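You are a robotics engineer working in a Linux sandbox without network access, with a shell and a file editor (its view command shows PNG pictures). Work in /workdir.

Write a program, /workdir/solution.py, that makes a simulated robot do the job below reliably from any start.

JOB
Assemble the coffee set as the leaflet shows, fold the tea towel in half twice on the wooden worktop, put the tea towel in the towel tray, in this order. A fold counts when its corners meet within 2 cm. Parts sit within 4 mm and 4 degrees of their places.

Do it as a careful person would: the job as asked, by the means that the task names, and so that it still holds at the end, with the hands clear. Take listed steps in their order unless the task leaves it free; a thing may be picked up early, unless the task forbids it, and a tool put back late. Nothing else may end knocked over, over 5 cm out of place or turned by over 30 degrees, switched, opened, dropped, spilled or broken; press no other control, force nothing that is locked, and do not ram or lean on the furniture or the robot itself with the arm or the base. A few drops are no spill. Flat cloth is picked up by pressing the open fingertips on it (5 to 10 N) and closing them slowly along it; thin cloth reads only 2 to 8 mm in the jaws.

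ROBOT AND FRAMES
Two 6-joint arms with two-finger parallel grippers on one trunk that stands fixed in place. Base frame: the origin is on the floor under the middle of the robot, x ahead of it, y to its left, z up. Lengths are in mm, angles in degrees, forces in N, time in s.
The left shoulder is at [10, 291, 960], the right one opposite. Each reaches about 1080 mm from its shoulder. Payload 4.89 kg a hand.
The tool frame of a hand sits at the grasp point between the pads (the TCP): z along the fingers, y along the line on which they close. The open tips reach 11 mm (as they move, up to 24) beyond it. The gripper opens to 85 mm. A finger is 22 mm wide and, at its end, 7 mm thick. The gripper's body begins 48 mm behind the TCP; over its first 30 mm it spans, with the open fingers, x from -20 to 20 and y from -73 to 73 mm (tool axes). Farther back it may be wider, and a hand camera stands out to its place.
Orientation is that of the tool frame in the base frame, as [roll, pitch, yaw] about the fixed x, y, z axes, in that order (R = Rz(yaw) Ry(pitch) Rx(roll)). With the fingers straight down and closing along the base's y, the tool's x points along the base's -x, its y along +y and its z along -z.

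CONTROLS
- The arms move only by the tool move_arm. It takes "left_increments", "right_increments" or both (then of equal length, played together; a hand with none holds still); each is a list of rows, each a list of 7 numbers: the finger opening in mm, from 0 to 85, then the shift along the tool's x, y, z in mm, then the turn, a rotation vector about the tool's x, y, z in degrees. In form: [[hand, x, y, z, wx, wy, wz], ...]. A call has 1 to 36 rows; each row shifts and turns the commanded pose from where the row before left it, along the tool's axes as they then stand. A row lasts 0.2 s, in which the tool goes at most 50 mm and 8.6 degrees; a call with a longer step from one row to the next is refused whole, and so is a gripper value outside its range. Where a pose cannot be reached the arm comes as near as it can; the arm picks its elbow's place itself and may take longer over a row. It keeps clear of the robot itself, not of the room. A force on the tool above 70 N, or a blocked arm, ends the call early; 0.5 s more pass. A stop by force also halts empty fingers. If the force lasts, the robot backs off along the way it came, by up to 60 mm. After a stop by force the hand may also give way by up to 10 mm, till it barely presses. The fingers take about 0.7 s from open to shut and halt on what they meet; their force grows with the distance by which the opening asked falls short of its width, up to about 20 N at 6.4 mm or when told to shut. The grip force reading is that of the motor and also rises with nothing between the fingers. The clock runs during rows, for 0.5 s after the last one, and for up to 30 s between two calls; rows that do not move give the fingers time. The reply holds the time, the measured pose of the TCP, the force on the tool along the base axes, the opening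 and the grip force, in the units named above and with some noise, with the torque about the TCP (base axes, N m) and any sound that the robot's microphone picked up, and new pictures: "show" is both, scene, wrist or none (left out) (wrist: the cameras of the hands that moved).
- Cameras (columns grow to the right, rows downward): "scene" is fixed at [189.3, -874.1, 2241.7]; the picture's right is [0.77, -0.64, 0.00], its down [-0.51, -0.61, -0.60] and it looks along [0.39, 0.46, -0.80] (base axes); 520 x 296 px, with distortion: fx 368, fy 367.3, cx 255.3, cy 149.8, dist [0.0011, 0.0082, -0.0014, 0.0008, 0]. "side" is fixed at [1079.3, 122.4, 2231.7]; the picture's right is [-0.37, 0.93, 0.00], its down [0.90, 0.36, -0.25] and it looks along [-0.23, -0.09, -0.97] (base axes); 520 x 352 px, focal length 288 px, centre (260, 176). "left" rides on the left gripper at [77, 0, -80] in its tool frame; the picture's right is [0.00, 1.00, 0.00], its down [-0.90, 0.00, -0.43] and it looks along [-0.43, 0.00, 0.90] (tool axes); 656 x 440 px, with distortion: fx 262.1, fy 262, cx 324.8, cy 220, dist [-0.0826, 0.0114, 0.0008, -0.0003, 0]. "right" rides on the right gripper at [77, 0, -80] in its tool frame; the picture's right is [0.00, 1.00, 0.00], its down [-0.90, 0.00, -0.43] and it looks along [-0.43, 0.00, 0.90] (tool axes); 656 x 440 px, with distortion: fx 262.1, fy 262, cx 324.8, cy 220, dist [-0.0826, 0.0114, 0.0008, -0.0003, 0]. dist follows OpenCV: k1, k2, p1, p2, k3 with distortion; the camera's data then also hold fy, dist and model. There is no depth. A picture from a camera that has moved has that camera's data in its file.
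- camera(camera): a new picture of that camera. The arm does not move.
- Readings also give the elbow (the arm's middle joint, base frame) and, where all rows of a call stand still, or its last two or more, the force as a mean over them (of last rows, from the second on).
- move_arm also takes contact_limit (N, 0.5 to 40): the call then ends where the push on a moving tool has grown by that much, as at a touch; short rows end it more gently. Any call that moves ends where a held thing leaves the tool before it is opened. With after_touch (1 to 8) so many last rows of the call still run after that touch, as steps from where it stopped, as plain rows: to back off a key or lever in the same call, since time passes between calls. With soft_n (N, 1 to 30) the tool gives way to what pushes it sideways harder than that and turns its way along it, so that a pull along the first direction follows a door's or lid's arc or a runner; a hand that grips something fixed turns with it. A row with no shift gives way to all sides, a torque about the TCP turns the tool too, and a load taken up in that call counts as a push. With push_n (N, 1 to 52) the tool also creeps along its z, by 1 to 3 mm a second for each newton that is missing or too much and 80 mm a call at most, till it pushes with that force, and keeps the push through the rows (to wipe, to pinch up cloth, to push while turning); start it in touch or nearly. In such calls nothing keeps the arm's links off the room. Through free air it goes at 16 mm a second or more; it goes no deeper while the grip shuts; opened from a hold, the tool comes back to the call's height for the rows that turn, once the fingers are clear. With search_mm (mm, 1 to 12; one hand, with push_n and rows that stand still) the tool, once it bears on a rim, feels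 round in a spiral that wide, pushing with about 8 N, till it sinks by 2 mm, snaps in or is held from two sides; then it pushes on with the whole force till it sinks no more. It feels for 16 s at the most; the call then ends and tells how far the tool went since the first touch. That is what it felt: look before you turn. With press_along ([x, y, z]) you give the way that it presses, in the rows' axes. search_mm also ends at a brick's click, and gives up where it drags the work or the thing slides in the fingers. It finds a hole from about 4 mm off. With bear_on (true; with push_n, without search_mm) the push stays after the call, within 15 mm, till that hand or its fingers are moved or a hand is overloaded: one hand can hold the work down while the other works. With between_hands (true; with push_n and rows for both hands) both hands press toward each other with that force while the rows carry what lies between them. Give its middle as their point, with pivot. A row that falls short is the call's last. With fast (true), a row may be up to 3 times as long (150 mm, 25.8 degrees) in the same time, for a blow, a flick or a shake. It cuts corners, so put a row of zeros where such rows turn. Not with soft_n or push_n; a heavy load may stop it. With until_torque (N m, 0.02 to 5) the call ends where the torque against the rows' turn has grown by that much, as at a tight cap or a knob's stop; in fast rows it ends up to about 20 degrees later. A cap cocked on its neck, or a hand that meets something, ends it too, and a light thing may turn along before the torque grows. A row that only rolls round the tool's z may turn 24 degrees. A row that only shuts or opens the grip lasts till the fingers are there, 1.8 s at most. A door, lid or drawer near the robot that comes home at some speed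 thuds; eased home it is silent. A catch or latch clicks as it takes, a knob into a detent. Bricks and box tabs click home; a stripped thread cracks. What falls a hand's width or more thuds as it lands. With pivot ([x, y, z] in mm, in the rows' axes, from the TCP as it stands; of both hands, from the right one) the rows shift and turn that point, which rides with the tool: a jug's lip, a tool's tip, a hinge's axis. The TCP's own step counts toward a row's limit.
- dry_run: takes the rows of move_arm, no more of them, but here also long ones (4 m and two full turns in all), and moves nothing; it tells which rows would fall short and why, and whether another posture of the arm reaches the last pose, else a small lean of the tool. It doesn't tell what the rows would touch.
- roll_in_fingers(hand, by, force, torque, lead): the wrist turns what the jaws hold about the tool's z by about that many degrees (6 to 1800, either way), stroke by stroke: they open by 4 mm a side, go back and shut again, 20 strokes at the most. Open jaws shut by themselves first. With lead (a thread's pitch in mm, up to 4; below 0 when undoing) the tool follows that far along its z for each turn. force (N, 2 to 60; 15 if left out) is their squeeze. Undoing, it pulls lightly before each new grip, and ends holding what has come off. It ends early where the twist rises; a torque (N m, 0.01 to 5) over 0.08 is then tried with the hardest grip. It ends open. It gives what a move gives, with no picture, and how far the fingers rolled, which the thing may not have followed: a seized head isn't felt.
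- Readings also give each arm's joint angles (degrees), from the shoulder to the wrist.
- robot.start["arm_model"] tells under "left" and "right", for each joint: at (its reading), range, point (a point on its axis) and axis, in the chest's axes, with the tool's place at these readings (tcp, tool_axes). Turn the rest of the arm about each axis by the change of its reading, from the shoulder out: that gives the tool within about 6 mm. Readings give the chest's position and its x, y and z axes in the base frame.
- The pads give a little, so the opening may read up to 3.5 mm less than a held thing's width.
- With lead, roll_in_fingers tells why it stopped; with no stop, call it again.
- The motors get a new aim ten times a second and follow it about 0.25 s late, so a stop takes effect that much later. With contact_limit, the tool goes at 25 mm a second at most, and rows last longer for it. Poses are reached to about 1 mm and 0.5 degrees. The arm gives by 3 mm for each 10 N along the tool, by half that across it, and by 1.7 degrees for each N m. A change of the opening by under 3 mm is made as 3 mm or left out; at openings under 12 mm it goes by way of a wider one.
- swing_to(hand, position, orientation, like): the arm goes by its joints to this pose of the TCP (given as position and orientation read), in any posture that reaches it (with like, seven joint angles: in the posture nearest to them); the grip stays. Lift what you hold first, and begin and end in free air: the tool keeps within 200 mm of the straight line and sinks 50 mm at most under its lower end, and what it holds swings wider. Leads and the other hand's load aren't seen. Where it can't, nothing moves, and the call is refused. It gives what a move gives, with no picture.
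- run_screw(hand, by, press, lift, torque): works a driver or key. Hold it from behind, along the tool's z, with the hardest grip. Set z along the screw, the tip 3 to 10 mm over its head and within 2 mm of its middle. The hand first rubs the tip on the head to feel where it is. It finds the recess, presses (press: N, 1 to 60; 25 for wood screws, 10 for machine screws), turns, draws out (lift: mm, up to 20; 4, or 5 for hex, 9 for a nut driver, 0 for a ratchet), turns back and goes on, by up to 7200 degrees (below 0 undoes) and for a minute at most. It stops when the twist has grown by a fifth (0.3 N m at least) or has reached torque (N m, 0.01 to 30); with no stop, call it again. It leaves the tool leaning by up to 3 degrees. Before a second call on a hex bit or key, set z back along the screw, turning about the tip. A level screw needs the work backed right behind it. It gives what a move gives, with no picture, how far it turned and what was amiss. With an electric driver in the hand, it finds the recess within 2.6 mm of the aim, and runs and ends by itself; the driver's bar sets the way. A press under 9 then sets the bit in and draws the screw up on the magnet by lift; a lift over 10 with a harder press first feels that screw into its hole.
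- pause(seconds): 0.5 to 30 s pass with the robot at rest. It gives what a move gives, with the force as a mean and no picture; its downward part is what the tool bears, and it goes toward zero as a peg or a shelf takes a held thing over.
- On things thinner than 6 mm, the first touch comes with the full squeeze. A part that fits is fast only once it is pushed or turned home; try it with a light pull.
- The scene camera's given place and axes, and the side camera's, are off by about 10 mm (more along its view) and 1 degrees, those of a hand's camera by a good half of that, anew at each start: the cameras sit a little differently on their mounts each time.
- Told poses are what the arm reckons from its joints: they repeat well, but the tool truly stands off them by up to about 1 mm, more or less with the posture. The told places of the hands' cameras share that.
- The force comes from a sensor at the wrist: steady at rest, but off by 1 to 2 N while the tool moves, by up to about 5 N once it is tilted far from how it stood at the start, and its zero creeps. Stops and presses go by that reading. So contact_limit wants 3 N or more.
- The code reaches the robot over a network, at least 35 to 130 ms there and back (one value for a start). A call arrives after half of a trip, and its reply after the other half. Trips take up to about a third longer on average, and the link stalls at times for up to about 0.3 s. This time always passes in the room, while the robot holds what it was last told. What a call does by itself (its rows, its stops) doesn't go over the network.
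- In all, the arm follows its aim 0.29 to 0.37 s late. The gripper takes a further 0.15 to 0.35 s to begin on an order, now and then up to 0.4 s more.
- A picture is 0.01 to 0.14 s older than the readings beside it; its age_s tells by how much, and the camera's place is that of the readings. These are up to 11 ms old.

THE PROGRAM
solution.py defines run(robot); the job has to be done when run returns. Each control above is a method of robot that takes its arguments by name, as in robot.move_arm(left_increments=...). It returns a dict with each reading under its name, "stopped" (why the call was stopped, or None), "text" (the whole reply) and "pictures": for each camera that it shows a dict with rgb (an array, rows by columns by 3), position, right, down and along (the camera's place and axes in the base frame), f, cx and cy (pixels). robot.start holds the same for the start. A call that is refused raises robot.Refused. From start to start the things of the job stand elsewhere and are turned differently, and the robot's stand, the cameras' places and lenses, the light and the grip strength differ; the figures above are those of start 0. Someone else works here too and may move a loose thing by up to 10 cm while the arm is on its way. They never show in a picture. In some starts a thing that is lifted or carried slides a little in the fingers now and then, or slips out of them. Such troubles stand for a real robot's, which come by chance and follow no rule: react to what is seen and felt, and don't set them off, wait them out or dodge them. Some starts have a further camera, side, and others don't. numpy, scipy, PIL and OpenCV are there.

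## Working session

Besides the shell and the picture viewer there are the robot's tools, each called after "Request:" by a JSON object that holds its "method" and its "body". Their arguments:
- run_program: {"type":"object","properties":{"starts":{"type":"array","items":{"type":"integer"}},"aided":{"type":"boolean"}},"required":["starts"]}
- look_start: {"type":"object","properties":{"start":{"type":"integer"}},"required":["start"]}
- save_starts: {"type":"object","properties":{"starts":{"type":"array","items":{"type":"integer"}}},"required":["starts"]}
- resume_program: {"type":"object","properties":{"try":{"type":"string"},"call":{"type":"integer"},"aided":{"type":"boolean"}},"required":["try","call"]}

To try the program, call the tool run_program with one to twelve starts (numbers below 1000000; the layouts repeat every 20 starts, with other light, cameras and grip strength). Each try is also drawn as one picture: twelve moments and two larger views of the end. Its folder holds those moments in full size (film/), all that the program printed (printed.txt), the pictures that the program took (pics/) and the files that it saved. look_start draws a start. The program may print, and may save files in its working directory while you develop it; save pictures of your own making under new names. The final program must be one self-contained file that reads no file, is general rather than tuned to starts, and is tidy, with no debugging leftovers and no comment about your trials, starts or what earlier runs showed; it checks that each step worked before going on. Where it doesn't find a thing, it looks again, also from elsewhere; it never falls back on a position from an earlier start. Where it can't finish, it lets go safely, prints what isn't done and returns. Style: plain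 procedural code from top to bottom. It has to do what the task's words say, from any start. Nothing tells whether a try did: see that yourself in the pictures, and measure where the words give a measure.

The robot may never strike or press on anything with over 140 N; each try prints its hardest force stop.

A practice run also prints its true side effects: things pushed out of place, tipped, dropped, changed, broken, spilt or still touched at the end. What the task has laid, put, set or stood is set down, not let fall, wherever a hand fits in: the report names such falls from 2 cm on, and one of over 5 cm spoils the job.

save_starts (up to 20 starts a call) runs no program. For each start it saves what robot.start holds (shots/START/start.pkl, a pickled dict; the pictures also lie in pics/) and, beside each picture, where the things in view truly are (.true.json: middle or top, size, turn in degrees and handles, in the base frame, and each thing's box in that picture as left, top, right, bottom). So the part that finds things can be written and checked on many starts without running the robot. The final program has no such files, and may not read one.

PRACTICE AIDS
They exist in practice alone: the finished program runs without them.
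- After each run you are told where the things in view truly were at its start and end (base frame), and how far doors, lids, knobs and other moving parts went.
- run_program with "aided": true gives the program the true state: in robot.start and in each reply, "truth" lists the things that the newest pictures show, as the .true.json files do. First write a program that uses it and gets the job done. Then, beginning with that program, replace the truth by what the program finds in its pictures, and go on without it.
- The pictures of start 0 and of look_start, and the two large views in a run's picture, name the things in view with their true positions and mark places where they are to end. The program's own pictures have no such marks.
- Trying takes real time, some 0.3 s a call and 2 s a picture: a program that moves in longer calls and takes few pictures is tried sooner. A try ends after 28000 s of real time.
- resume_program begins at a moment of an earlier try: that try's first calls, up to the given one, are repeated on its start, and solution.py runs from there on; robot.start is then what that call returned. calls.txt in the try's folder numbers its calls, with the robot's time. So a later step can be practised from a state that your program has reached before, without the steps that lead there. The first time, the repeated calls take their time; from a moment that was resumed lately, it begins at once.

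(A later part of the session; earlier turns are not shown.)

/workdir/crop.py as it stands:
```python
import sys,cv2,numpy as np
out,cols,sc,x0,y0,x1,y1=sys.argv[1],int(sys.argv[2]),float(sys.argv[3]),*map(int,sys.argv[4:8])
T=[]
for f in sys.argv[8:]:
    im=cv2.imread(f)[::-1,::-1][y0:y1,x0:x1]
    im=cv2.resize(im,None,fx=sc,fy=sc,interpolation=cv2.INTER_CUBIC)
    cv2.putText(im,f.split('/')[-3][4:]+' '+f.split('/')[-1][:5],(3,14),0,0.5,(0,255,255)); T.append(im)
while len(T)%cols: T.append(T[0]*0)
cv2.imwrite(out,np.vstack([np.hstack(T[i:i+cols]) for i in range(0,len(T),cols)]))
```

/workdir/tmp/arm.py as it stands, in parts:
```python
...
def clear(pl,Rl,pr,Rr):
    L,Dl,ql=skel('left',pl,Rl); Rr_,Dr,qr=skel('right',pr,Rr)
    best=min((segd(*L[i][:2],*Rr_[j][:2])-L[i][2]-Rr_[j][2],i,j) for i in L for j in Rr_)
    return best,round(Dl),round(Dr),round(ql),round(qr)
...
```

```bash
cd /workdir; cat > lib1.py <<'EOF'
import numpy as np, cv2, pickle, time, os, re, builtins, traceback
from scipy.spatial.transform import Rotation as Ro
np.set_printoptions(precision=1, suppress=True, linewidth=200)
S = {}
DOWN = np.diag([-1.0, 1.0, -1.0])
def print(*a, **k):
    with open('log.txt', 'a') as f: builtins.print(*a, file=f, **k)
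def start_no():
    m = re.search(r'start(\d+)', os.getcwd())
    return int(m.group(1)) if m else -1
def V(*a): return np.array(a, float)
def Rz(a): return Ro.from_euler('z', a, degrees=True).as_matrix()
def att(tx=0, ty=0, spin=0):
    return Ro.from_rotvec([ty, -tx, 0], degrees=True).as_matrix() @ Rz(spin) @ DOWN
def unatt(R):
    z = R[:,2]; h = np.hypot(z[0], z[1]); t = np.degrees(np.arctan2(h, -z[2]))
    tx, ty = (t*z[0]/h, t*z[1]/h) if h > 1e-9 else (0, 0)
    M = Ro.from_rotvec([ty, -tx, 0], degrees=True).as_matrix().T @ R @ DOWN
    return V(tx, ty, np.degrees(np.arctan2(M[1,0], M[0,0])))
def line(p, R, q, Q, step=45, turn=8, n=None):
    q = np.array(q, float); a, b = unatt(R), unatt(Q)
    n = n or max(1, int(np.ceil(max(np.linalg.norm(q-p)/step, (np.linalg.norm((b-a)[:2])+abs((b-a)[2]))/turn))))
    return [(p+(q-p)*k/n, att(*(a+(b-a)*k/n))) for k in range(1, n+1)]
def pose(hand):
    r = S['r']
    return np.array(r[hand+'_position'], float), Ro.from_euler('xyz', r[hand+'_orientation'], degrees=True).as_matrix()
def keep(r):
    S['r'] = {**S.get('r', {}), **r}
    for t in r.get('truth') or []: S.setdefault('T', {})[t['name']] = t
    return r
def stretch(hand, p, R):
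    side = 1 if hand == 'left' else -1
    W = p - 242*R[:,2] - V(60, 420*side, 960)
    d = np.hypot(W[0], W[1])
    b = np.arctan2(W[1], W[0]) + side*np.arcsin(134/d)
    u = V(np.cos(b), np.sin(b), 0); a = V(-np.sin(b), np.cos(b), 0)
    v = np.cross(R[:,2], a); v /= np.linalg.norm(v)
    w = W - 100*v
    return np.hypot(w@u, w[2])
def play(paths, grips={}, **kw):
    n = max(len(w) for w in paths.values())
    G = {}
    for h in paths:
        paths[h] = list(paths[h]) + [paths[h][-1]]*(n-len(paths[h]))
        g = grips.get(h, S.setdefault('g'+h, 85))
        G[h] = list(g)+[g[-1]]*(n-len(g)) if np.ndim(g) else [g]*n
        S['g'+h] = G[h][-1]
    for i in range(0, n, 36):
        args = {}
        for h, w in paths.items():
            p, R = pose(h); rows = []
            for (q, Q), g in zip(w[i:i+36], G[h][i:i+36]):
                rows.append([float(g), *map(float, R.T@(q-p)), *map(float, Ro.from_matrix(R.T@Q).as_rotvec(degrees=True))])
                p, R = q, Q
            args[h+'_increments'] = rows
        k = dict(kw)
        if i+36 < n: k.pop('show', None)
        r = keep(S['robot'].move_arm(**args, **k))
        if r['stopped']:
            print('stopped:', r['stopped']); break
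    for h in paths:
        e = np.linalg.norm(pose(h)[0]-paths[h][-1][0])
        if e > 6 and not r['stopped'] and 'push_n' not in kw: print('stopped short', h, round(e), paths[h][-1][0])
    return r
def go(hand, q, Q=None, grip=None, step=45, turn=8, hold=0, **kw):
    p, R = pose(hand)
    w = line(p, R, q, R if Q is None else Q, step, turn)
    return play({hand: w+[w[-1]]*hold}, {} if grip is None else {hand: grip}, **kw)
def go2(t, grip=None, step=45, turn=8, hold=0, **kw):
    n = max(len(line(*pose(h), *t[h], step, turn)) for h in t)
    P = {h: line(*pose(h), *t[h], n=n) for h in t}
    return play({h: w+[w[-1]]*hold for h, w in P.items()}, {} if grip is None else {h: grip for h in t}, **kw)
def poly(hand, pts, step=20):
    p, R = pose(hand); w = []
    for q, Q in pts:
        w += line(p, R, q, Q, step, 5); p, R = q, Q
    return w
def still(hands, grips, **kw):
    if isinstance(hands, str): hands = [hands]
    return play({h: [pose(h)]*len(grips) for h in hands}, {h: list(grips) for h in hands}, **kw)
def init(robot):
    S.clear(); S['robot'] = robot; keep(robot.start)
def truth(): return S['T']
def snap(*cams):
    for c in cams: r = keep(S['robot'].camera(camera=c))
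    return r
def st(tag, *hands):
    r = S['r']
    for h in hands or ('left', 'right'):
        print(tag, 't', r['t'], h, r[h+'_position'], r[h+'_orientation'], 'F', r[h+'_force'], 'w', r[h+'_grip_width'], r[h+'_grasp_force'])
def tray():
    t = truth()['towel tray']; return np.array(t.get('top', t.get('centre')))*V(1,1,0), (t['yaw']+45) % 90 - 45
def tipq(p, Q):
    t = np.degrees(np.arccos(np.clip(-Q[2,2], -1, 1)))
    return p - Q[:,2]*24 + V(0, 0, 11*np.sin(np.radians(t))), Q
def edge_x(): return truth()['wooden worktop']['top'][0]-315
def settle(H, opening, push=8):
    for _ in range(4):
        r = still(H, [opening]*4, push_n=push)
        if all(r[h+'_force'][2] > push-3 for h in H): break
    return r
def pinchd(H, opening, push=8, show='none', n=6, shift=None):
    settle(H, opening, push)
    g = list(np.linspace(opening, 0, n+1))[1:] + [0]*4
    P = {}
    for h in H:
        p, R = pose(h)
        s = V(0,0,0) if shift is None else shift
        P[h] = [(p + s*(opening-g[k])/2 + R[:,0]*0.15*(-1)**k, R) for k in range(len(g))]
    r = play(P, {h: g for h in H}, push_n=push, show=show); st('pinch', *H)
    return r
def tow2(tag):
    t = truth()['tea towel']
    c = np.array(t['own_corners'])
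    d = {f'{a}{b}': np.linalg.norm((c[a]-c[b])[:2]) for a, b in [(0,1),(3,2),(0,3),(1,2),(0,2),(1,3)]}
    f = lambda a, b: '(%+d,%+d,%d)' % (*(c[a]-c[b])[:2], c[a][2]-910)
    if d['03'] > 300: rel = 'c1%s c3(%d,%d,%d) c2-c3%s' % (f(1,0), c[3][0]-edge_x(), c[3][1], c[3][2]-910, f(2,3))
    else: rel = ' '.join('c%d%s' % (k, f(k,0)) for k in (1, 2, 3))
    print('#', tag, 'c0(%d,%d,%d)' % (c[0][0]-edge_x(), c[0][1], c[0][2]-910), rel, 'top', int(t['top_z']-910), 'max %.0f' % (max(d.values()) if d['03'] < 300 else max(d['01'], d['32'])))
    return c
def lean(hand, p, spin, lim=800):
    side = 1 if hand == 'right' else -1
    for t in range(0, 40, 2):
        Q = att(0, side*t, spin)
        if stretch(hand, tipq(p, Q)[0], Q) < lim: break
    return Q
def dragF(ov, yR):
    c = tow2('start')
    H = ('left', 'right'); Q = {'left': att(0,0,90), 'right': att(0,0,-90)}
    a = {'right': c[0]+V(30,30,0), 'left': c[3]+V(30,-30,0)}
    go2({h: (a[h]+V(0,0,250), Q[h]) for h in H}, grip=0)
    go2({h: (a[h]+V(0,0,27), Q[h]) for h in H}, step=30)
    settle(H, 0, 6)
    d = {'right': V(edge_x()-ov-c[0][0], yR-c[0][1], 0), 'left': V(edge_x()-ov-c[3][0], yR-c[0][1], 0)}
    n = int(np.linalg.norm(d['left'])/12)+1
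    play({h: line(*pose(h), pose(h)[0]+d[h], Q[h], n=n) for h in H}, push_n=6); st('drag')
    go2({h: (pose(h)[0]+V(0,0,70), Q[h]) for h in H}, show='wrist', grip=0)
    return tow2('drag')
def fold1F(c, depth=22, opening=36, inset=16, rel=23, bias=-5, hi=105):
    H = ('left', 'right')
    dx = depth - opening/2
    a = {'right': c[1]+V(-dx, inset, 0), 'left': c[2]+V(-dx, -inset, 0)}
    Q = {'left': lean('left', a['left']+V(0,0,30), 90), 'right': lean('right', a['right']+V(0,0,30), -90)}
    go2({h: tipq(a[h]+V(-40,0,50), Q[h]) for h in H}, grip=opening)
    go2({h: tipq(a[h]+V(0,0,3), Q[h]) for h in H}, step=20)
    pinchd(H, opening, show='wrist'); c = tow2('pinch1')
    b = {'right': c[0]*V(1,1,0)+V(rel, inset-bias, 911), 'left': c[3]*V(1,1,0)+V(rel, -inset-bias, 911)}
    def arc(h, s):
        t = np.pi*s
        m = (a[h]+b[h])/2; e = (b[h]-a[h])/2
        u = unatt(Q[h])
        return tipq(m - e*np.cos(t) + V(0,0,7+hi*np.sin(t)), att(0, u[1]*min(1, 2-2*s), u[2]))
    play({h: [arc(h, s) for s in np.linspace(0.04, 0.98, 22)] for h in H})
    still(H, [30])
    go2({h: (pose(h)[0]+V(-15,0,100), pose(h)[1]) for h in H}, step=20, show='wrist')
    return tow2('fold1')
def fold2F(c, tilt=72, ins=14, sd=16, yaw=180, prof=None, rel=0, zr=932, gap=4, sins=16, asym=1, zl=924, hands=2, first='right', ropen=18, xb=0):
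    E = edge_x()
    H = ['right', 'left'][:hands]
    QR = lambda s: att(tilt, 0, 90-180*s)
    QL = lambda s: att(0, 0, -90+yaw*s)
    yl = min(c[2][1], c[3][1])
    aR = V(E-gap, yl-ins, 913)
    z = QR(0)[:,2]
    so = sd+14
    sx = (c[2][0]+c[3][0])/2+143
    aL = V(sx-sd+so/2, yl-sins+3, 911)
    R = lambda p, s=0: (p-24*QR(s)[:,2], QR(s))
    go2({'left': (aL+V(0,0,130) if hands == 2 else V(E+150, 150, 1200), QL(0)), 'right': R(aR+V(-70,-150,90))}, grip=46)
    go('right', *R(aR-z*45), show='wrist')
    go('right', *R(aR), step=10, contact_limit=6, show='wrist'); st('in', 'right')
    still(['right'], [34, 22, 12, 0, 0, 0], show='wrist'); st('pinch', 'right'); c = tow2('face')
    if hands == 2:
        go('left', aL+V(0,0,50), grip=so); go('left', aL+V(0,0,28), step=12, show='wrist')
        pinchd(['left'], so, show='wrist', shift=V(-asym,0,0)); c = tow2('spine')
    a = {'left': pose('left')[0]*V(1,1,0)+V(0,0,911), 'right': pose('right')[0]+24*z}
    yr = (c[0][1]+c[1][1])/2; yl = (c[2][1]+c[3][1])/2
    dx = (c[0][0]+c[1][0]-c[2][0]-c[3][0])/2+xb
    b = {h: V(a[h][0]+dx, yr+(yl-a[h][1])+rel, zl if h == 'left' else zr) for h in H}
    def arc(h, s):
        u = (1-np.cos(np.pi*s))/4 + s/2
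        p = a[h] + (b[h]-a[h])*u + V(0, 0, np.interp(u, *zip(*prof)))
        return R(p, s) if h == 'right' else (p+V(0,0,24), QL(s))
    play({h: [arc(h, s) for s in np.linspace(0.02, 1, 34)] for h in H}, show='both'); st('down'); c = tow2('down2')
    def left_out():
        if hands == 2:
            still(['left'], [26]); go('left', pose('left')[0]+V(0,0,110), step=20, show='wrist'); tow2('outl')
    if first == 'left': left_out()
    still(['right'], [ropen]); go('right', pose('right')[0]-z*40*V(1,1,0), step=8, show='wrist'); tow2('outr')
    if first != 'left': left_out()
    go2({'right': (V(450,-250,1050), att(30)), 'left': (V(E+80,yr+90,1070), att())}, grip=50, show='wrist')
    return tow2('fold2')
def transferF(c, h=130, o3=44, d3=26, side=35):
    m = c.mean(0)
    p = V(m[0]+72, m[1]+190, 911)
    go('left', p+V(0,o3/2-d3,100), att(), grip=o3)
    go('left', p+V(0,o3/2-d3,30), att(), step=15, show='wrist')
    pinchd(['left'], o3, show='wrist'); tow2('pinch3')
    tr, yaw = tray()
    p, Q = pose('left')
    T = lambda x, y, z: tr + Rz(yaw) @ V(x, y, 0) + V(0, 0, 934+z)
    u = Rz(yaw).T @ (p-tr)
    x = np.clip(u[0], -side, side)
    Q1 = att(0, 0, yaw)
    hd = -np.degrees(np.arctan2(x-u[0], 200))
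    pts = [(p+V(0,0,30), Q), (T(u[0]+0.3*(x-u[0]),u[1],h), att(0,0,hd/2)), (T(x,u[1]+90,h), att(0,0,hd/2)), (T(x,max(u[1]+140,-130),h), Q1), (T(x,-40,h), Q1)]
    play({'left': poly('left', pts, 15)}, show='wrist'); tow2('rim')
    play({'left': poly('left', [(T(x,50,(h+30)/2), Q1), (T(x,97,22), Q1)], 12)}, show='wrist'); tow2('laid')
    still(['left'], [24])
    go('left', pose('left')[0]+V(0,0,120), step=20)
    go('left', V(tr[0], tr[1], 1070), att(), grip=85, show='wrist'); tow2('end')
EOF
cat > body.py <<'EOF'
TRI = [(0,0),(0.03,14),(0.25,85),(0.5,125),(0.75,65),(0.9,15),(1,0)]
LOW = [(0,0),(0.03,14),(0.25,70),(0.45,90),(0.75,35),(0.88,6),(1,0)]
def run(robot):
    init(robot)
    v = (start_no()//20) % 6
    kw = [dict(prof=TRI), dict(prof=TRI, first='left'), dict(prof=TRI, hands=1), dict(prof=LOW, hands=1), dict(prof=LOW, first='left'), dict(prof=TRI, first='left', yaw=0)][v]
    print('# variant', v, {k: (x if k != 'prof' else x[3][1]) for k, x in kw.items()})
    try:
        c = dragF(29, -110)
        c = fold1F(c)
        c = fold2F(c, **kw)
        if np.linalg.norm(c[0]-c[3]) < 80: transferF(c)
    except Exception as e: print('# end', repr(e))
EOF
cat lib1.py body.py > solution.py; python3 -c "import solution"
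```

```text
(no output)
```

Request:
{"method": "run_program", "body": {"starts": [6,26,46,66,86,106,123,143,163,183,203,223], "aided": true}}

```text
start 6: the program ran to its end; ended at 98 s after 35 calls; force stops 0; side effects: none; picture: runs/017_start6/film.png
truly, at the start (base frame, mm): serving board middle [795.0, -364.0, 916.0], turned -99.0 degrees; tasting glass middle [906.0, -289.0, 945.0], turned -164.0 degrees; filter saucer middle [816.0, -512.0, 919.0], turned 9.0 degrees; filter chamber middle [808.0, -159.0, 936.0], turned 131.0 degrees; filter press middle [692.0, -501.0, 931.0], turned 27.0 degrees; filter lid middle [898.0, -374.0, 923.0], turned -174.0 degrees; milk pot middle [658.0, -427.0, 932.0], turned -5.0 degrees; tea towel middle [870.0, 101.0, 911.0], its own corners [[712.0, -104.0, 911.0], [1013.0, -107.0, 911.0], [1022.0, 296.0, 911.0], [721.0, 298.0, 911.0]], 100% lying open; wooden worktop top [890.0, -9.0, 910.0], turned -90.0 degrees; towel tray top [762.0, 459.0, 914.0], turned -91.0 degrees
truly, at the end (base frame, mm): serving board middle [795.0, -364.0, 916.0], turned -99.0 degrees; tasting glass middle [906.0, -289.0, 945.0], turned -164.0 degrees; filter saucer middle [816.0, -512.0, 919.0], turned 9.0 degrees; filter chamber middle [808.0, -159.0, 936.0], turned 131.0 degrees; filter press middle [692.0, -501.0, 931.0], turned 27.0 degrees; filter lid middle [898.0, -374.0, 923.0], turned -174.0 degrees; milk pot middle [658.0, -427.0, 932.0], turned -5.0 degrees; tea towel middle [722.0, 484.0, 919.0], its own corners [[648.0, 379.0, 915.0], [646.0, 389.0, 926.0], [645.0, 395.0, 928.0], [646.0, 405.0, 929.0]], 26% lying open; wooden worktop top [890.0, -9.0, 910.0], turned -90.0 degrees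; towel tray top [762.0, 459.0, 914.0], turned -91.0 degrees; towel tray middle [762.0, 459.0, 925.0], turned -91.0 degrees; washing-up liquid middle [1120.0, 380.0, 1022.0], turned -90.0 degrees
truly, parts that move: top sink unit drawer slides from 0 (shut) to 475 (open) mm: 0 at the start, 0 to 0 on the way, 0 at the end; second sink unit drawer slides from 0 (shut) to 475 (open) mm: 0 at the start, 0 to 0 on the way, 0 at the end; third sink unit drawer slides from 0 (shut) to 475 (open) mm: 0 at the start, 0 to 0 on the way, 0 at the end

start 26: the program ran to its end; ended at 109 s after 35 calls; force stops 0; side effects: none; picture: runs/017_start26/film.png
truly, at the start (base frame, mm): serving board middle [795.0, -364.0, 916.0], turned -99.0 degrees; tasting glass middle [906.0, -289.0, 945.0], turned -164.0 degrees; filter saucer middle [816.0, -512.0, 919.0], turned 9.0 degrees; filter chamber middle [808.0, -159.0, 936.0], turned 131.0 degrees; filter press middle [692.0, -501.0, 931.0], turned 27.0 degrees; filter lid middle [898.0, -374.0, 923.0], turned -174.0 degrees; milk pot middle [658.0, -427.0, 932.0], turned -5.0 degrees; tea towel middle [870.0, 101.0, 911.0], its own corners [[712.0, -104.0, 911.0], [1013.0, -107.0, 911.0], [1022.0, 296.0, 911.0], [721.0, 298.0, 911.0]], 100% lying open; wooden worktop top [890.0, -9.0, 910.0], turned -90.0 degrees; towel tray top [762.0, 459.0, 914.0], turned -91.0 degrees
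truly, at the end (base frame, mm): serving board middle [795.0, -364.0, 916.0], turned -99.0 degrees; tasting glass middle [906.0, -289.0, 945.0], turned -164.0 degrees; filter saucer middle [816.0, -512.0, 919.0], turned 9.0 degrees; filter chamber middle [808.0, -159.0, 936.0], turned 131.0 degrees; filter press middle [692.0, -501.0, 931.0], turned 27.0 degrees; filter lid middle [898.0, -374.0, 923.0], turned -174.0 degrees; milk pot middle [658.0, -427.0, 932.0], turned -5.0 degrees; tea towel middle [726.0, 482.0, 919.0], its own corners [[650.0, 373.0, 915.0], [652.0, 389.0, 926.0], [653.0, 391.0, 928.0], [656.0, 399.0, 928.0]], 26% lying open; wooden worktop top [890.0, -9.0, 910.0], turned -90.0 degrees; towel tray top [762.0, 461.0, 914.0], turned -91.0 degrees; towel tray middle [762.0, 461.0, 925.0], turned -91.0 degrees; washing-up liquid middle [1120.0, 380.0, 1022.0], turned -90.0 degrees
truly, parts that move: top sink unit drawer slides from 0 (shut) to 475 (open) mm: 0 at the start, 0 to 0 on the way, 0 at the end; second sink unit drawer slides from 0 (shut) to 475 (open) mm: 0 at the start, 0 to 0 on the way, 0 at the end; third sink unit drawer slides from 0 (shut) to 475 (open) mm: 0 at the start, 0 to 0 on the way, 0 at the end

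start 46: the program ran to its end; ended at 85 s after 29 calls; force stops 0; side effects: none; picture: runs/017_start46/film.png
truly, at the start (base frame, mm): serving board middle [795.0, -364.0, 916.0], turned -99.0 degrees; tasting glass middle [906.0, -289.0, 945.0], turned -164.0 degrees; filter saucer middle [816.0, -512.0, 919.0], turned 9.0 degrees; filter chamber middle [808.0, -159.0, 936.0], turned 131.0 degrees; filter press middle [692.0, -501.0, 931.0], turned 27.0 degrees; filter lid middle [898.0, -374.0, 923.0], turned -174.0 degrees; milk pot middle [658.0, -427.0, 932.0], turned -5.0 degrees; tea towel middle [870.0, 101.0, 911.0], its own corners [[712.0, -104.0, 911.0], [1013.0, -107.0, 911.0], [1022.0, 296.0, 911.0], [721.0, 298.0, 911.0]], 100% lying open; wooden worktop top [890.0, -9.0, 910.0], turned -90.0 degrees; towel tray top [762.0, 459.0, 914.0], turned -91.0 degrees
truly, at the end (base frame, mm): serving board middle [795.0, -364.0, 916.0], turned -99.0 degrees; tasting glass middle [906.0, -289.0, 945.0], turned -164.0 degrees; filter saucer middle [816.0, -512.0, 919.0], turned 9.0 degrees; filter chamber middle [808.0, -159.0, 936.0], turned 131.0 degrees; filter press middle [692.0, -501.0, 931.0], turned 27.0 degrees; filter lid middle [898.0, -374.0, 923.0], turned -174.0 degrees; milk pot middle [658.0, -427.0, 932.0], turned -5.0 degrees; tea towel middle [715.0, 495.0, 919.0], its own corners [[677.0, 375.0, 916.0], [676.0, 381.0, 929.0], [663.0, 390.0, 928.0], [672.0, 397.0, 929.0]], 25% lying open; wooden worktop top [890.0, -9.0, 910.0], turned -90.0 degrees; towel tray top [762.0, 460.0, 914.0], turned -91.0 degrees; towel tray middle [762.0, 460.0, 925.0], turned -91.0 degrees; washing-up liquid middle [1120.0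, 380.0, 1022.0], turned -90.0 degrees
truly, parts that move: top sink unit drawer slides from 0 (shut) to 475 (open) mm: 0 at the start, 0 to 0 on the way, 0 at the end; second sink unit drawer slides from 0 (shut) to 475 (open) mm: 0 at the start, 0 to 0 on the way, 0 at the end; third sink unit drawer slides from 0 (shut) to 475 (open) mm: 0 at the start, 0 to 0 on the way, 0 at the end

start 66: the program ran to its end; ended at 85 s after 29 calls; force stops 0; side effects: none; picture: runs/017_start66/film.png
truly, at the start (base frame, mm): serving board middle [795.0, -364.0, 916.0], turned -99.0 degrees; tasting glass middle [906.0, -289.0, 945.0], turned -164.0 degrees; filter saucer middle [816.0, -512.0, 919.0], turned 9.0 degrees; filter chamber middle [808.0, -159.0, 936.0], turned 131.0 degrees; filter press middle [692.0, -501.0, 931.0], turned 27.0 degrees; filter lid middle [898.0, -374.0, 923.0], turned -174.0 degrees; milk pot middle [658.0, -427.0, 932.0], turned -5.0 degrees; tea towel middle [870.0, 101.0, 911.0], its own corners [[712.0, -104.0, 911.0], [1013.0, -107.0, 911.0], [1022.0, 296.0, 911.0], [721.0, 298.0, 911.0]], 100% lying open; wooden worktop top [890.0, -9.0, 910.0], turned -90.0 degrees; towel tray top [762.0, 459.0, 914.0], turned -91.0 degrees
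truly, at the end (base frame, mm): serving board middle [795.0, -364.0, 916.0], turned -99.0 degrees; tasting glass middle [906.0, -289.0, 945.0], turned -164.0 degrees; filter saucer middle [816.0, -512.0, 919.0], turned 9.0 degrees; filter chamber middle [808.0, -159.0, 936.0], turned 131.0 degrees; filter press middle [692.0, -501.0, 931.0], turned 27.0 degrees; filter lid middle [898.0, -374.0, 923.0], turned -174.0 degrees; milk pot middle [658.0, -427.0, 932.0], turned -5.0 degrees; tea towel middle [713.0, 493.0, 920.0], its own corners [[670.0, 367.0, 916.0], [668.0, 382.0, 929.0], [656.0, 396.0, 928.0], [666.0, 401.0, 928.0]], 26% lying open; wooden worktop top [890.0, -9.0, 910.0], turned -90.0 degrees; towel tray top [762.0, 459.0, 914.0], turned -91.0 degrees; towel tray middle [762.0, 459.0, 925.0], turned -91.0 degrees; washing-up liquid middle [1120.0, 380.0, 1022.0], turned -90.0 degrees
truly, parts that move: top sink unit drawer slides from 0 (shut) to 475 (open) mm: 0 at the start, 0 to 0 on the way, 0 at the end; second sink unit drawer slides from 0 (shut) to 475 (open) mm: 0 at the start, 0 to 0 on the way, 0 at the end; third sink unit drawer slides from 0 (shut) to 475 (open) mm: 0 at the start, 0 to 0 on the way, 0 at the end

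start 86: the program ran to its end; ended at 99 s after 35 calls; force stops 0; side effects: none; picture: runs/017_start86/film.png
truly, at the start (base frame, mm): serving board middle [795.0, -364.0, 916.0], turned -99.0 degrees; tasting glass middle [906.0, -289.0, 945.0], turned -164.0 degrees; filter saucer middle [816.0, -512.0, 919.0], turned 9.0 degrees; filter chamber middle [808.0, -159.0, 936.0], turned 131.0 degrees; filter press middle [692.0, -501.0, 931.0], turned 27.0 degrees; filter lid middle [898.0, -374.0, 923.0], turned -174.0 degrees; milk pot middle [658.0, -427.0, 932.0], turned -5.0 degrees; tea towel middle [870.0, 101.0, 911.0], its own corners [[712.0, -104.0, 911.0], [1013.0, -107.0, 911.0], [1022.0, 296.0, 911.0], [721.0, 298.0, 911.0]], 100% lying open; wooden worktop top [890.0, -9.0, 910.0], turned -90.0 degrees; towel tray top [762.0, 459.0, 914.0], turned -91.0 degrees
truly, at the end (base frame, mm): serving board middle [795.0, -364.0, 916.0], turned -99.0 degrees; tasting glass middle [906.0, -289.0, 945.0], turned -164.0 degrees; filter saucer middle [816.0, -512.0, 919.0], turned 9.0 degrees; filter chamber middle [808.0, -159.0, 936.0], turned 131.0 degrees; filter press middle [692.0, -501.0, 931.0], turned 27.0 degrees; filter lid middle [898.0, -374.0, 923.0], turned -174.0 degrees; milk pot middle [658.0, -427.0, 932.0], turned -5.0 degrees; tea towel middle [730.0, 483.0, 919.0], its own corners [[668.0, 365.0, 915.0], [660.0, 383.0, 925.0], [659.0, 391.0, 926.0], [659.0, 401.0, 927.0]], 27% lying open; wooden worktop top [890.0, -9.0, 910.0], turned -90.0 degrees; towel tray top [762.0, 459.0, 914.0], turned -91.0 degrees; towel tray middle [762.0, 459.0, 925.0], turned -91.0 degrees; washing-up liquid middle [1120.0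, 380.0, 1022.0], turned -90.0 degrees
truly, parts that move: top sink unit drawer slides from 0 (shut) to 475 (open) mm: 0 at the start, 0 to 0 on the way, 0 at the end; second sink unit drawer slides from 0 (shut) to 475 (open) mm: 0 at the start, 0 to 0 on the way, 0 at the end; third sink unit drawer slides from 0 (shut) to 475 (open) mm: 0 at the start, 0 to 0 on the way, 0 at the end

start 106: the program ran to its end; ended at 96 s after 36 calls; force stops 0; side effects: none; picture: runs/017_start106/film.png
truly, at the start (base frame, mm): serving board middle [795.0, -364.0, 916.0], turned -99.0 degrees; tasting glass middle [906.0, -289.0, 945.0], turned -164.0 degrees; filter saucer middle [816.0, -512.0, 919.0], turned 9.0 degrees; filter chamber middle [808.0, -159.0, 936.0], turned 131.0 degrees; filter press middle [692.0, -501.0, 931.0], turned 27.0 degrees; filter lid middle [898.0, -374.0, 923.0], turned -174.0 degrees; milk pot middle [658.0, -427.0, 932.0], turned -5.0 degrees; tea towel middle [870.0, 101.0, 911.0], its own corners [[712.0, -104.0, 911.0], [1013.0, -107.0, 911.0], [1022.0, 296.0, 911.0], [721.0, 298.0, 911.0]], 100% lying open; wooden worktop top [890.0, -9.0, 910.0], turned -90.0 degrees; towel tray top [762.0, 459.0, 914.0], turned -91.0 degrees
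truly, at the end (base frame, mm): serving board middle [795.0, -364.0, 916.0], turned -99.0 degrees; tasting glass middle [906.0, -289.0, 945.0], turned -164.0 degrees; filter saucer middle [816.0, -512.0, 919.0], turned 9.0 degrees; filter chamber middle [808.0, -159.0, 936.0], turned 131.0 degrees; filter press middle [692.0, -501.0, 931.0], turned 27.0 degrees; filter lid middle [898.0, -374.0, 923.0], turned -174.0 degrees; milk pot middle [658.0, -427.0, 932.0], turned -5.0 degrees; tea towel middle [745.0, 464.0, 918.0], its own corners [[657.0, 377.0, 915.0], [652.0, 388.0, 924.0], [646.0, 387.0, 926.0], [648.0, 407.0, 929.0]], 28% lying open; wooden worktop top [890.0, -9.0, 910.0], turned -90.0 degrees; towel tray top [762.0, 459.0, 914.0], turned -91.0 degrees; towel tray middle [762.0, 459.0, 925.0], turned -91.0 degrees; washing-up liquid middle [1120.0, 380.0, 1022.0], turned -90.0 degrees
truly, parts that move: top sink unit drawer slides from 0 (shut) to 475 (open) mm: 0 at the start, 0 to 0 on the way, 0 at the end; second sink unit drawer slides from 0 (shut) to 475 (open) mm: 0 at the start, 0 to 0 on the way, 0 at the end; third sink unit drawer slides from 0 (shut) to 475 (open) mm: 0 at the start, 0 to 0 on the way, 0 at the end

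start 123: the program ran to its end; ended at 72 s after 26 calls; force stops 0; side effects: none; picture: runs/017_start123/film.png
truly, at the start (base frame, mm): serving board middle [835.0, -463.0, 916.0], turned 2.0 degrees; tasting glass middle [868.0, -94.0, 945.0], turned 155.0 degrees; filter saucer middle [651.0, -368.0, 919.0], turned 98.0 degrees; filter chamber middle [810.0, -204.0, 936.0], turned -73.0 degrees; filter press middle [876.0, -298.0, 930.0], turned 118.0 degrees; filter lid middle [718.0, -151.0, 923.0], turned 35.0 degrees; milk pot middle [781.0, -290.0, 932.0], turned 107.0 degrees; tea towel middle [870.0, 151.0, 911.0], its own corners [[712.0, -54.0, 911.0], [1013.0, -57.0, 911.0], [1022.0, 346.0, 911.0], [721.0, 348.0, 911.0]], 100% lying open; wooden worktop top [890.0, 41.0, 910.0], turned -90.0 degrees; towel tray top [860.0, 504.0, 914.0], turned -86.0 degrees
truly, at the end (base frame, mm): serving board middle [835.0, -463.0, 916.0], turned 2.0 degrees; tasting glass middle [891.0, -126.0, 945.0], turned 154.0 degrees; filter saucer middle [651.0, -368.0, 919.0], turned 98.0 degrees; filter chamber middle [810.0, -204.0, 936.0], turned -73.0 degrees; filter press middle [876.0, -298.0, 930.0], turned 118.0 degrees; filter lid middle [718.0, -151.0, 923.0], turned 35.0 degrees; milk pot middle [781.0, -290.0, 932.0], turned 107.0 degrees; tea towel middle [684.0, 38.0, 917.0], its own corners [[570.0, -132.0, 881.0], [788.0, 26.0, 911.0], [727.0, 99.0, 921.0], [640.0, 243.0, 911.0]], 52% lying open; wooden worktop top [890.0, 41.0, 910.0], turned -90.0 degrees; towel tray top [860.0, 504.0, 914.0], turned -86.0 degrees; top sink unit drawer middle [822.0, -104.0, 777.0], slid to 0.0 (shut 0.0, open 475.0)
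truly, parts that move: top sink unit drawer slides from 0 (shut) to 475 (open) mm: 0 at the start, 0 to 0 on the way, 0 at the end; second sink unit drawer slides from 0 (shut) to 475 (open) mm: 0 at the start, 0 to 0 on the way, 0 at the end

start 143: the program ran to its end; ended at 72 s after 26 calls; force stops 0; side effects: none; picture: runs/017_start143/film.png
truly, at the start (base frame, mm): serving board middle [835.0, -463.0, 916.0], turned 2.0 degrees; tasting glass middle [868.0, -94.0, 945.0], turned 155.0 degrees; filter saucer middle [651.0, -368.0, 919.0], turned 98.0 degrees; filter chamber middle [810.0, -204.0, 936.0], turned -73.0 degrees; filter press middle [876.0, -298.0, 930.0], turned 118.0 degrees; filter lid middle [718.0, -151.0, 923.0], turned 35.0 degrees; milk pot middle [781.0, -290.0, 932.0], turned 107.0 degrees; tea towel middle [870.0, 151.0, 911.0], its own corners [[712.0, -54.0, 911.0], [1013.0, -57.0, 911.0], [1022.0, 346.0, 911.0], [721.0, 348.0, 911.0]], 100% lying open; wooden worktop top [890.0, 41.0, 910.0], turned -90.0 degrees; towel tray top [860.0, 504.0, 914.0], turned -86.0 degrees
truly, at the end (base frame, mm): serving board middle [835.0, -463.0, 916.0], turned 2.0 degrees; tasting glass middle [892.0, -113.0, 945.0], turned 155.0 degrees; filter saucer middle [651.0, -368.0, 919.0], turned 98.0 degrees; filter chamber middle [810.0, -204.0, 936.0], turned -73.0 degrees; filter press middle [876.0, -298.0, 930.0], turned 118.0 degrees; filter lid middle [718.0, -151.0, 923.0], turned 35.0 degrees; milk pot middle [781.0, -290.0, 932.0], turned 107.0 degrees; tea towel middle [729.0, 51.0, 918.0], its own corners [[612.0, -114.0, 911.0], [865.0, 52.0, 911.0], [763.0, 115.0, 922.0], [625.0, 216.0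, 911.0]], 48% lying open; wooden worktop top [890.0, 41.0, 910.0], turned -90.0 degrees; towel tray top [860.0, 504.0, 914.0], turned -86.0 degrees; top sink unit drawer middle [822.0, -104.0, 777.0], slid to 0.0 (shut 0.0, open 475.0)
truly, parts that move: top sink unit drawer slides from 0 (shut) to 475 (open) mm: 0 at the start, 0 to 0 on the way, 0 at the end; second sink unit drawer slides from 0 (shut) to 475 (open) mm: 0 at the start, 0 to 0 on the way, 0 at the end

start 163: the program ran to its end; ended at 62 s after 20 calls; force stops 0; side effects: tea towel on the floor; picture: runs/017_start163/film.png
truly, at the start (base frame, mm): serving board middle [835.0, -463.0, 916.0], turned 2.0 degrees; tasting glass middle [868.0, -94.0, 945.0], turned 155.0 degrees; filter saucer middle [651.0, -368.0, 919.0], turned 98.0 degrees; filter chamber middle [810.0, -204.0, 936.0], turned -73.0 degrees; filter press middle [876.0, -298.0, 930.0], turned 118.0 degrees; filter lid middle [718.0, -151.0, 923.0], turned 35.0 degrees; milk pot middle [781.0, -290.0, 932.0], turned 107.0 degrees; tea towel middle [870.0, 151.0, 911.0], its own corners [[712.0, -54.0, 911.0], [1013.0, -57.0, 911.0], [1022.0, 346.0, 911.0], [721.0, 348.0, 911.0]], 100% lying open; wooden worktop top [890.0, 41.0, 910.0], turned -90.0 degrees; towel tray top [860.0, 504.0, 914.0], turned -86.0 degrees
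truly, at the end (base frame, mm): serving board middle [835.0, -463.0, 916.0], turned 2.0 degrees; tasting glass middle [887.0, -98.0, 945.0], turned 155.0 degrees; filter saucer middle [651.0, -368.0, 919.0], turned 98.0 degrees; filter chamber middle [810.0, -204.0, 936.0], turned -73.0 degrees; filter press middle [876.0, -298.0, 930.0], turned 118.0 degrees; filter lid middle [718.0, -151.0, 923.0], turned 35.0 degrees; milk pot middle [781.0, -290.0, 932.0], turned 107.0 degrees; tea towel middle [503.0, 62.0, 14.0], its own corners [[456.0, 196.0, 1.0], [522.0, -51.0, 4.0], [526.0, 165.0, 12.0], [447.0, 79.0, 11.0]], 24% lying open; wooden worktop top [890.0, 41.0, 910.0], turned -90.0 degrees; towel tray top [860.0, 504.0, 914.0], turned -86.0 degrees; top sink unit drawer middle [822.0, -104.0, 777.0], slid to 0.0 (shut 0.0, open 475.0)
truly, parts that move: top sink unit drawer slides from 0 (shut) to 475 (open) mm: 0 at the start, 0 to 0 on the way, 0 at the end; second sink unit drawer slides from 0 (shut) to 475 (open) mm: 0 at the start, 0 to 0 on the way, 0 at the end

start 183: the program ran to its end; ended at 62 s after 20 calls; force stops 0; side effects: tea towel on the floor; picture: runs/017_start183/film.png
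truly, at the start (base frame, mm): serving board middle [835.0, -463.0, 916.0], turned 2.0 degrees; tasting glass middle [868.0, -94.0, 945.0], turned 155.0 degrees; filter saucer middle [651.0, -368.0, 919.0], turned 98.0 degrees; filter chamber middle [810.0, -204.0, 936.0], turned -73.0 degrees; filter press middle [876.0, -298.0, 930.0], turned 118.0 degrees; filter lid middle [718.0, -151.0, 923.0], turned 35.0 degrees; milk pot middle [781.0, -290.0, 932.0], turned 107.0 degrees; tea towel middle [870.0, 151.0, 911.0], its own corners [[712.0, -54.0, 911.0], [1013.0, -57.0, 911.0], [1022.0, 346.0, 911.0], [721.0, 348.0, 911.0]], 100% lying open; wooden worktop top [890.0, 41.0, 910.0], turned -90.0 degrees; towel tray top [860.0, 504.0, 914.0], turned -86.0 degrees
truly, at the end (base frame, mm): serving board middle [835.0, -463.0, 916.0], turned 2.0 degrees; tasting glass middle [893.0, -121.0, 945.0], turned 149.0 degrees; filter saucer middle [651.0, -368.0, 919.0], turned 98.0 degrees; filter chamber middle [810.0, -204.0, 936.0], turned -73.0 degrees; filter press middle [876.0, -298.0, 930.0], turned 118.0 degrees; filter lid middle [718.0, -151.0, 923.0], turned 35.0 degrees; milk pot middle [781.0, -290.0, 932.0], turned 107.0 degrees; tea towel middle [504.0, 73.0, 15.0], its own corners [[448.0, 135.0, 5.0], [397.0, 37.0, 7.0], [573.0, 3.0, 9.0], [575.0, 120.0, 1.0]], 23% lying open; wooden worktop top [890.0, 41.0, 910.0], turned -90.0 degrees; towel tray top [860.0, 504.0, 914.0], turned -86.0 degrees; top sink unit drawer middle [822.0, -104.0, 777.0], slid to 0.0 (shut 0.0, open 475.0)
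truly, parts that move: top sink unit drawer slides from 0 (shut) to 475 (open) mm: 0 at the start, 0 to 0 on the way, 0 at the end; second sink unit drawer slides from 0 (shut) to 475 (open) mm: 0 at the start, 0 to 0 on the way, 0 at the end

start 203: the program ran to its end; ended at 74 s after 26 calls; force stops 0; side effects: none; picture: runs/017_start203/film.png
truly, at the start (base frame, mm): serving board middle [835.0, -463.0, 916.0], turned 2.0 degrees; tasting glass middle [868.0, -94.0, 945.0], turned 155.0 degrees; filter saucer middle [651.0, -368.0, 919.0], turned 98.0 degrees; filter chamber middle [810.0, -204.0, 936.0], turned -73.0 degrees; filter press middle [876.0, -298.0, 930.0], turned 118.0 degrees; filter lid middle [718.0, -151.0, 923.0], turned 35.0 degrees; milk pot middle [781.0, -290.0, 932.0], turned 107.0 degrees; tea towel middle [870.0, 151.0, 911.0], its own corners [[712.0, -54.0, 911.0], [1013.0, -57.0, 911.0], [1022.0, 346.0, 911.0], [721.0, 348.0, 911.0]], 100% lying open; wooden worktop top [890.0, 41.0, 910.0], turned -90.0 degrees; towel tray top [860.0, 504.0, 914.0], turned -86.0 degrees
truly, at the end (base frame, mm): serving board middle [835.0, -463.0, 916.0], turned 2.0 degrees; tasting glass middle [882.0, -104.0, 945.0], turned 154.0 degrees; filter saucer middle [651.0, -368.0, 919.0], turned 98.0 degrees; filter chamber middle [810.0, -204.0, 936.0], turned -73.0 degrees; filter press middle [876.0, -298.0, 930.0], turned 118.0 degrees; filter lid middle [718.0, -151.0, 923.0], turned 35.0 degrees; milk pot middle [781.0, -290.0, 932.0], turned 107.0 degrees; tea towel middle [663.0, 9.0, 916.0], its own corners [[570.0, -134.0, 858.0], [798.0, -32.0, 911.0], [688.0, 65.0, 912.0], [581.0, 202.0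, 911.0]], 42% lying open; wooden worktop top [890.0, 41.0, 910.0], turned -90.0 degrees; towel tray top [860.0, 504.0, 914.0], turned -86.0 degrees; top sink unit drawer middle [822.0, -104.0, 777.0], slid to 0.0 (shut 0.0, open 475.0)
truly, parts that move: top sink unit drawer slides from 0 (shut) to 475 (open) mm: 0 at the start, 0 to 0 on the way, 0 at the end; second sink unit drawer slides from 0 (shut) to 475 (open) mm: 0 at the start, 0 to 0 on the way, 0 at the end

start 223: the program ran to its end; ended at 77 s after 26 calls; force stops 0; side effects: none; picture: runs/017_start223/film.png
truly, at the start (base frame, mm): serving board middle [835.0, -463.0, 916.0], turned 2.0 degrees; tasting glass middle [868.0, -94.0, 945.0], turned 155.0 degrees; filter saucer middle [651.0, -368.0, 919.0], turned 98.0 degrees; filter chamber middle [810.0, -204.0, 936.0], turned -73.0 degrees; filter press middle [876.0, -298.0, 930.0], turned 118.0 degrees; filter lid middle [718.0, -151.0, 923.0], turned 35.0 degrees; milk pot middle [781.0, -290.0, 932.0], turned 107.0 degrees; tea towel middle [870.0, 151.0, 911.0], its own corners [[712.0, -54.0, 911.0], [1013.0, -57.0, 911.0], [1022.0, 346.0, 911.0], [721.0, 348.0, 911.0]], 100% lying open; wooden worktop top [890.0, 41.0, 910.0], turned -90.0 degrees; towel tray top [860.0, 504.0, 914.0], turned -86.0 degrees
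truly, at the end (base frame, mm): serving board middle [835.0, -463.0, 916.0], turned 2.0 degrees; tasting glass middle [892.0, -112.0, 945.0], turned 157.0 degrees; filter saucer middle [651.0, -368.0, 919.0], turned 98.0 degrees; filter chamber middle [810.0, -204.0, 936.0], turned -73.0 degrees; filter press middle [876.0, -298.0, 930.0], turned 118.0 degrees; filter lid middle [718.0, -151.0, 923.0], turned 35.0 degrees; milk pot middle [781.0, -290.0, 932.0], turned 107.0 degrees; tea towel middle [667.0, 27.0, 909.0], its own corners [[587.0, -147.0, 841.0], [764.0, -6.0, 911.0], [741.0, 132.0, 921.0], [595.0, 237.0, 911.0]], 58% lying open; wooden worktop top [890.0, 41.0, 910.0], turned -90.0 degrees; towel tray top [860.0, 504.0, 914.0], turned -86.0 degrees; top sink unit drawer middle [822.0, -104.0, 777.0], slid to 0.0 (shut 0.0, open 475.0)
truly, parts that move: top sink unit drawer slides from 0 (shut) to 475 (open) mm: 0 at the start, 0 to 0 on the way, 0 at the end; second sink unit drawer slides from 0 (shut) to 475 (open) mm: 0 at the start, 0 to 0 on the way, 0 at the end
```

```bash
cd /workdir; for s in 6 26 46 66 86 106; do echo "== $s"; grep -E '^# (variant|fold1|face|spine|down2|out|fold2|rim|end)|stopped' runs/017_start$s/log.txt; done
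```

```text
== 6
# variant 0 {'prof': 125}
# fold1 c0(-12,-110,-3) c1(-1,+6,8) c3(-14,292,-2) c2-c3(-1,+2,10) top 16 max 6
# face c0(-12,-110,-3) c1(-1,+6,9) c3(-12,292,5) c2-c3(-9,+2,8) top 16 max 9
# spine c0(-9,-107,-1) c1(+1,+7,11) c3(-13,291,5) c2-c3(-8,+3,8) top 15 max 9
# down2 c0(-11,-119,-2) c1(+0,+7,9) c2(-3,+17,26) c3(+6,+14,23) top 33 max 17
# outr c0(-9,-119,-5) c1(-6,+6,5) c2(-7,+10,6) c3(-3,+15,9) top 25 max 15
# outl c0(-9,-118,-6) c1(-6,+6,4) c2(-8,+9,5) c3(-5,+15,9) top 23 max 16
# fold2 c0(-9,-118,-6) c1(-6,+6,4) c2(-8,+9,5) c3(-5,+15,9) top 23 max 16
# rim c0(74,298,1) c1(-1,+1,10) c2(-3,+4,14) c3(-3,+11,23) top 143 max 11
# end c0(73,379,5) c1(-2,+10,16) c2(-3,+16,18) c3(-2,+26,19) top 26 max 26
== 26
# variant 1 {'prof': 125, 'first': 'left'}
# fold1 c0(-12,-112,-3) c1(+2,+6,10) c3(-14,290,-4) c2-c3(-3,+1,9) top 16 max 6
# face c0(-12,-112,-3) c1(+2,+6,10) c3(-13,290,6) c2-c3(-9,+1,9) top 16 max 9
# spine c0(-11,-110,-2) c1(+4,+6,11) c3(-14,290,6) c2-c3(-9,+1,9) top 16 max 9
# down2 c0(-15,-117,-6) c1(+2,+5,9) c2(+3,+12,27) c3(+12,+8,24) top 34 max 14
# outl c0(-15,-117,-7) c1(+2,+5,8) c2(+2,+12,27) c3(+11,+8,25) top 31 max 14
# outr c0(-13,-117,-9) c1(-3,+5,3) c2(-4,+6,4) c3(+3,+8,9) top 30 max 9
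# fold2 c0(-13,-117,-9) c1(-3,+5,3) c2(-4,+6,4) c3(+3,+8,9) top 30 max 9
# rim c0(78,290,1) c1(+4,+5,10) c2(+2,+6,13) c3(+7,+11,19) top 143 max 13
# end c0(75,373,5) c1(+2,+16,16) c2(+3,+18,18) c3(+6,+26,18) top 30 max 27
== 46
# variant 2 {'prof': 125, 'hands': 1}
# fold1 c0(-12,-111,-3) c1(+1,+6,10) c3(-15,291,-5) c2-c3(-4,+1,7) top 16 max 6
# face c0(-12,-111,-3) c1(+0,+6,9) c3(-14,291,6) c2-c3(-11,+2,10) top 16 max 11
# down2 c0(-2,-131,0) c1(+0,+7,12) c2(-15,+25,28) c3(-3,+21,25) top 31 max 29
# outr c0(-2,-131,0) c1(-4,+7,11) c2(-16,+17,5) c3(-6,+18,11) top 23 max 23
# fold2 c0(-2,-131,0) c1(-4,+7,11) c2(-16,+17,4) c3(-6,+18,11) top 23 max 23
# rim c0(100,287,1) c1(+0,+1,11) c2(-13,+9,12) c3(-4,+14,19) top 151 max 16
# end c0(102,375,6) c1(-1,+6,19) c2(-14,+15,18) c3(-5,+22,19) top 35 max 23
== 66
# variant 3 {'prof': 90, 'hands': 1}
# fold1 c0(-13,-111,-4) c1(-1,+6,7) c3(-15,290,-5) c2-c3(-1,+3,8) top 16 max 6
# face c0(-13,-111,-4) c1(-1,+6,7) c3(-14,290,5) c2-c3(-8,+3,8) top 16 max 9
# down2 c0(-4,-135,0) c1(-2,+8,10) c2(-12,+28,28) c3(-4,+27,26) top 35 max 30
# outr c0(-4,-135,-1) c1(-4,+8,9) c2(-15,+21,1) c3(-5,+23,8) top 30 max 26
# fold2 c0(-4,-135,-1) c1(-4,+8,9) c2(-15,+21,1) c3(-5,+23,8) top 30 max 26
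# rim c0(95,285,1) c1(+0,+7,11) c2(-14,+19,16) c3(-5,+22,22) top 149 max 24
# end c0(95,367,6) c1(-2,+15,19) c2(-14,+29,18) c3(-4,+34,18) top 38 max 34
== 86
# variant 4 {'prof': 90, 'first': 'left'}
# fold1 c0(-12,-111,-3) c1(-3,+7,7) c3(-14,291,-4) c2-c3(-3,+3,8) top 15 max 8
# face c0(-12,-111,-3) c1(-3,+7,7) c3(-13,291,7) c2-c3(-10,+3,10) top 15 max 10
# spine c0(-10,-108,-2) c1(-2,+7,8) c3(-13,291,7) c2-c3(-10,+4,10) top 15 max 11
# down2 c0(-13,-125,-4) c1(-3,+7,7) c2(-3,+22,29) c3(+8,+20,26) top 36 max 22
# outl c0(-13,-125,-4) c1(-2,+7,7) c2(-3,+22,29) c3(+8,+20,26) top 37 max 22
# outr c0(-11,-125,-7) c1(-5,+7,2) c2(-8,+16,3) c3(-4,+22,7) top 32 max 22
# fold2 c0(-11,-125,-7) c1(-5,+7,2) c2(-8,+16,3) c3(-4,+22,7) top 32 max 22
# rim c0(94,284,1) c1(-6,+10,9) c2(-9,+16,15) c3(-7,+23,22) top 146 max 24
# end c0(93,365,5) c1(-8,+18,15) c2(-9,+26,16) c3(-9,+36,17) top 30 max 37
== 106
# variant 5 {'prof': 125, 'first': 'left', 'yaw': 0}
# fold1 c0(-11,-111,-3) c1(-6,+7,5) c3(-14,291,-6) c2-c3(-5,+3,5) top 15 max 9
# face c0(-11,-111,-3) c1(-5,+7,6) c3(-14,291,6) c2-c3(-12,+4,9) top 15 max 13
# spine c0(-11,-111,-3) c1(-5,+7,6) c3(-14,291,6) c2-c3(-12,+3,9) top 15 max 12
# down2 c0(-20,-116,-9) c1(-4,+7,4) c2(-1,+11,28) c3(+11,+9,24) top 28 max 15
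# outl c0(-20,-116,-10) c1(-5,+7,4) c2(-1,+11,28) c3(+11,+9,24) top 41 max 16
# outr c0(-18,-116,-13) c1(-6,+6,-5) c2(-12,+5,-7) c3(-5,+13,3) top 45 max 14
# fold2 c0(-18,-116,-13) c1(-6,+6,-5) c2(-12,+5,-7) c3(-5,+13,3) top 45 max 14
# rim c0(83,290,1) c1(-3,+3,9) c2(-10,+2,9) c3(-7,+16,24) top 142 max 17
# end c0(82,377,5) c1(-5,+11,14) c2(-11,+10,16) c3(-9,+30,19) top 29 max 31
```

```bash
cd /workdir; cat runs/017_start26/calls.txt | cut -c1-150 | tail -12; python3 crop.py tmp/a.png 4 0.6 0 0 656 440 $(ls runs/017_start26/pics/*left.png | tail -8)
```

```text
24 73.5 s move_arm
25 75.2 s move_arm
26 79.4 s move_arm
27 80.8 s move_arm
28 82.6 s move_arm
29 84.2 s move_arm
30 91.9 s move_arm
31 99.7 s move_arm
32 103.6 s move_arm
33 105.0 s move_arm
34 107.1 s move_arm
35 109.1 s move_arm
```

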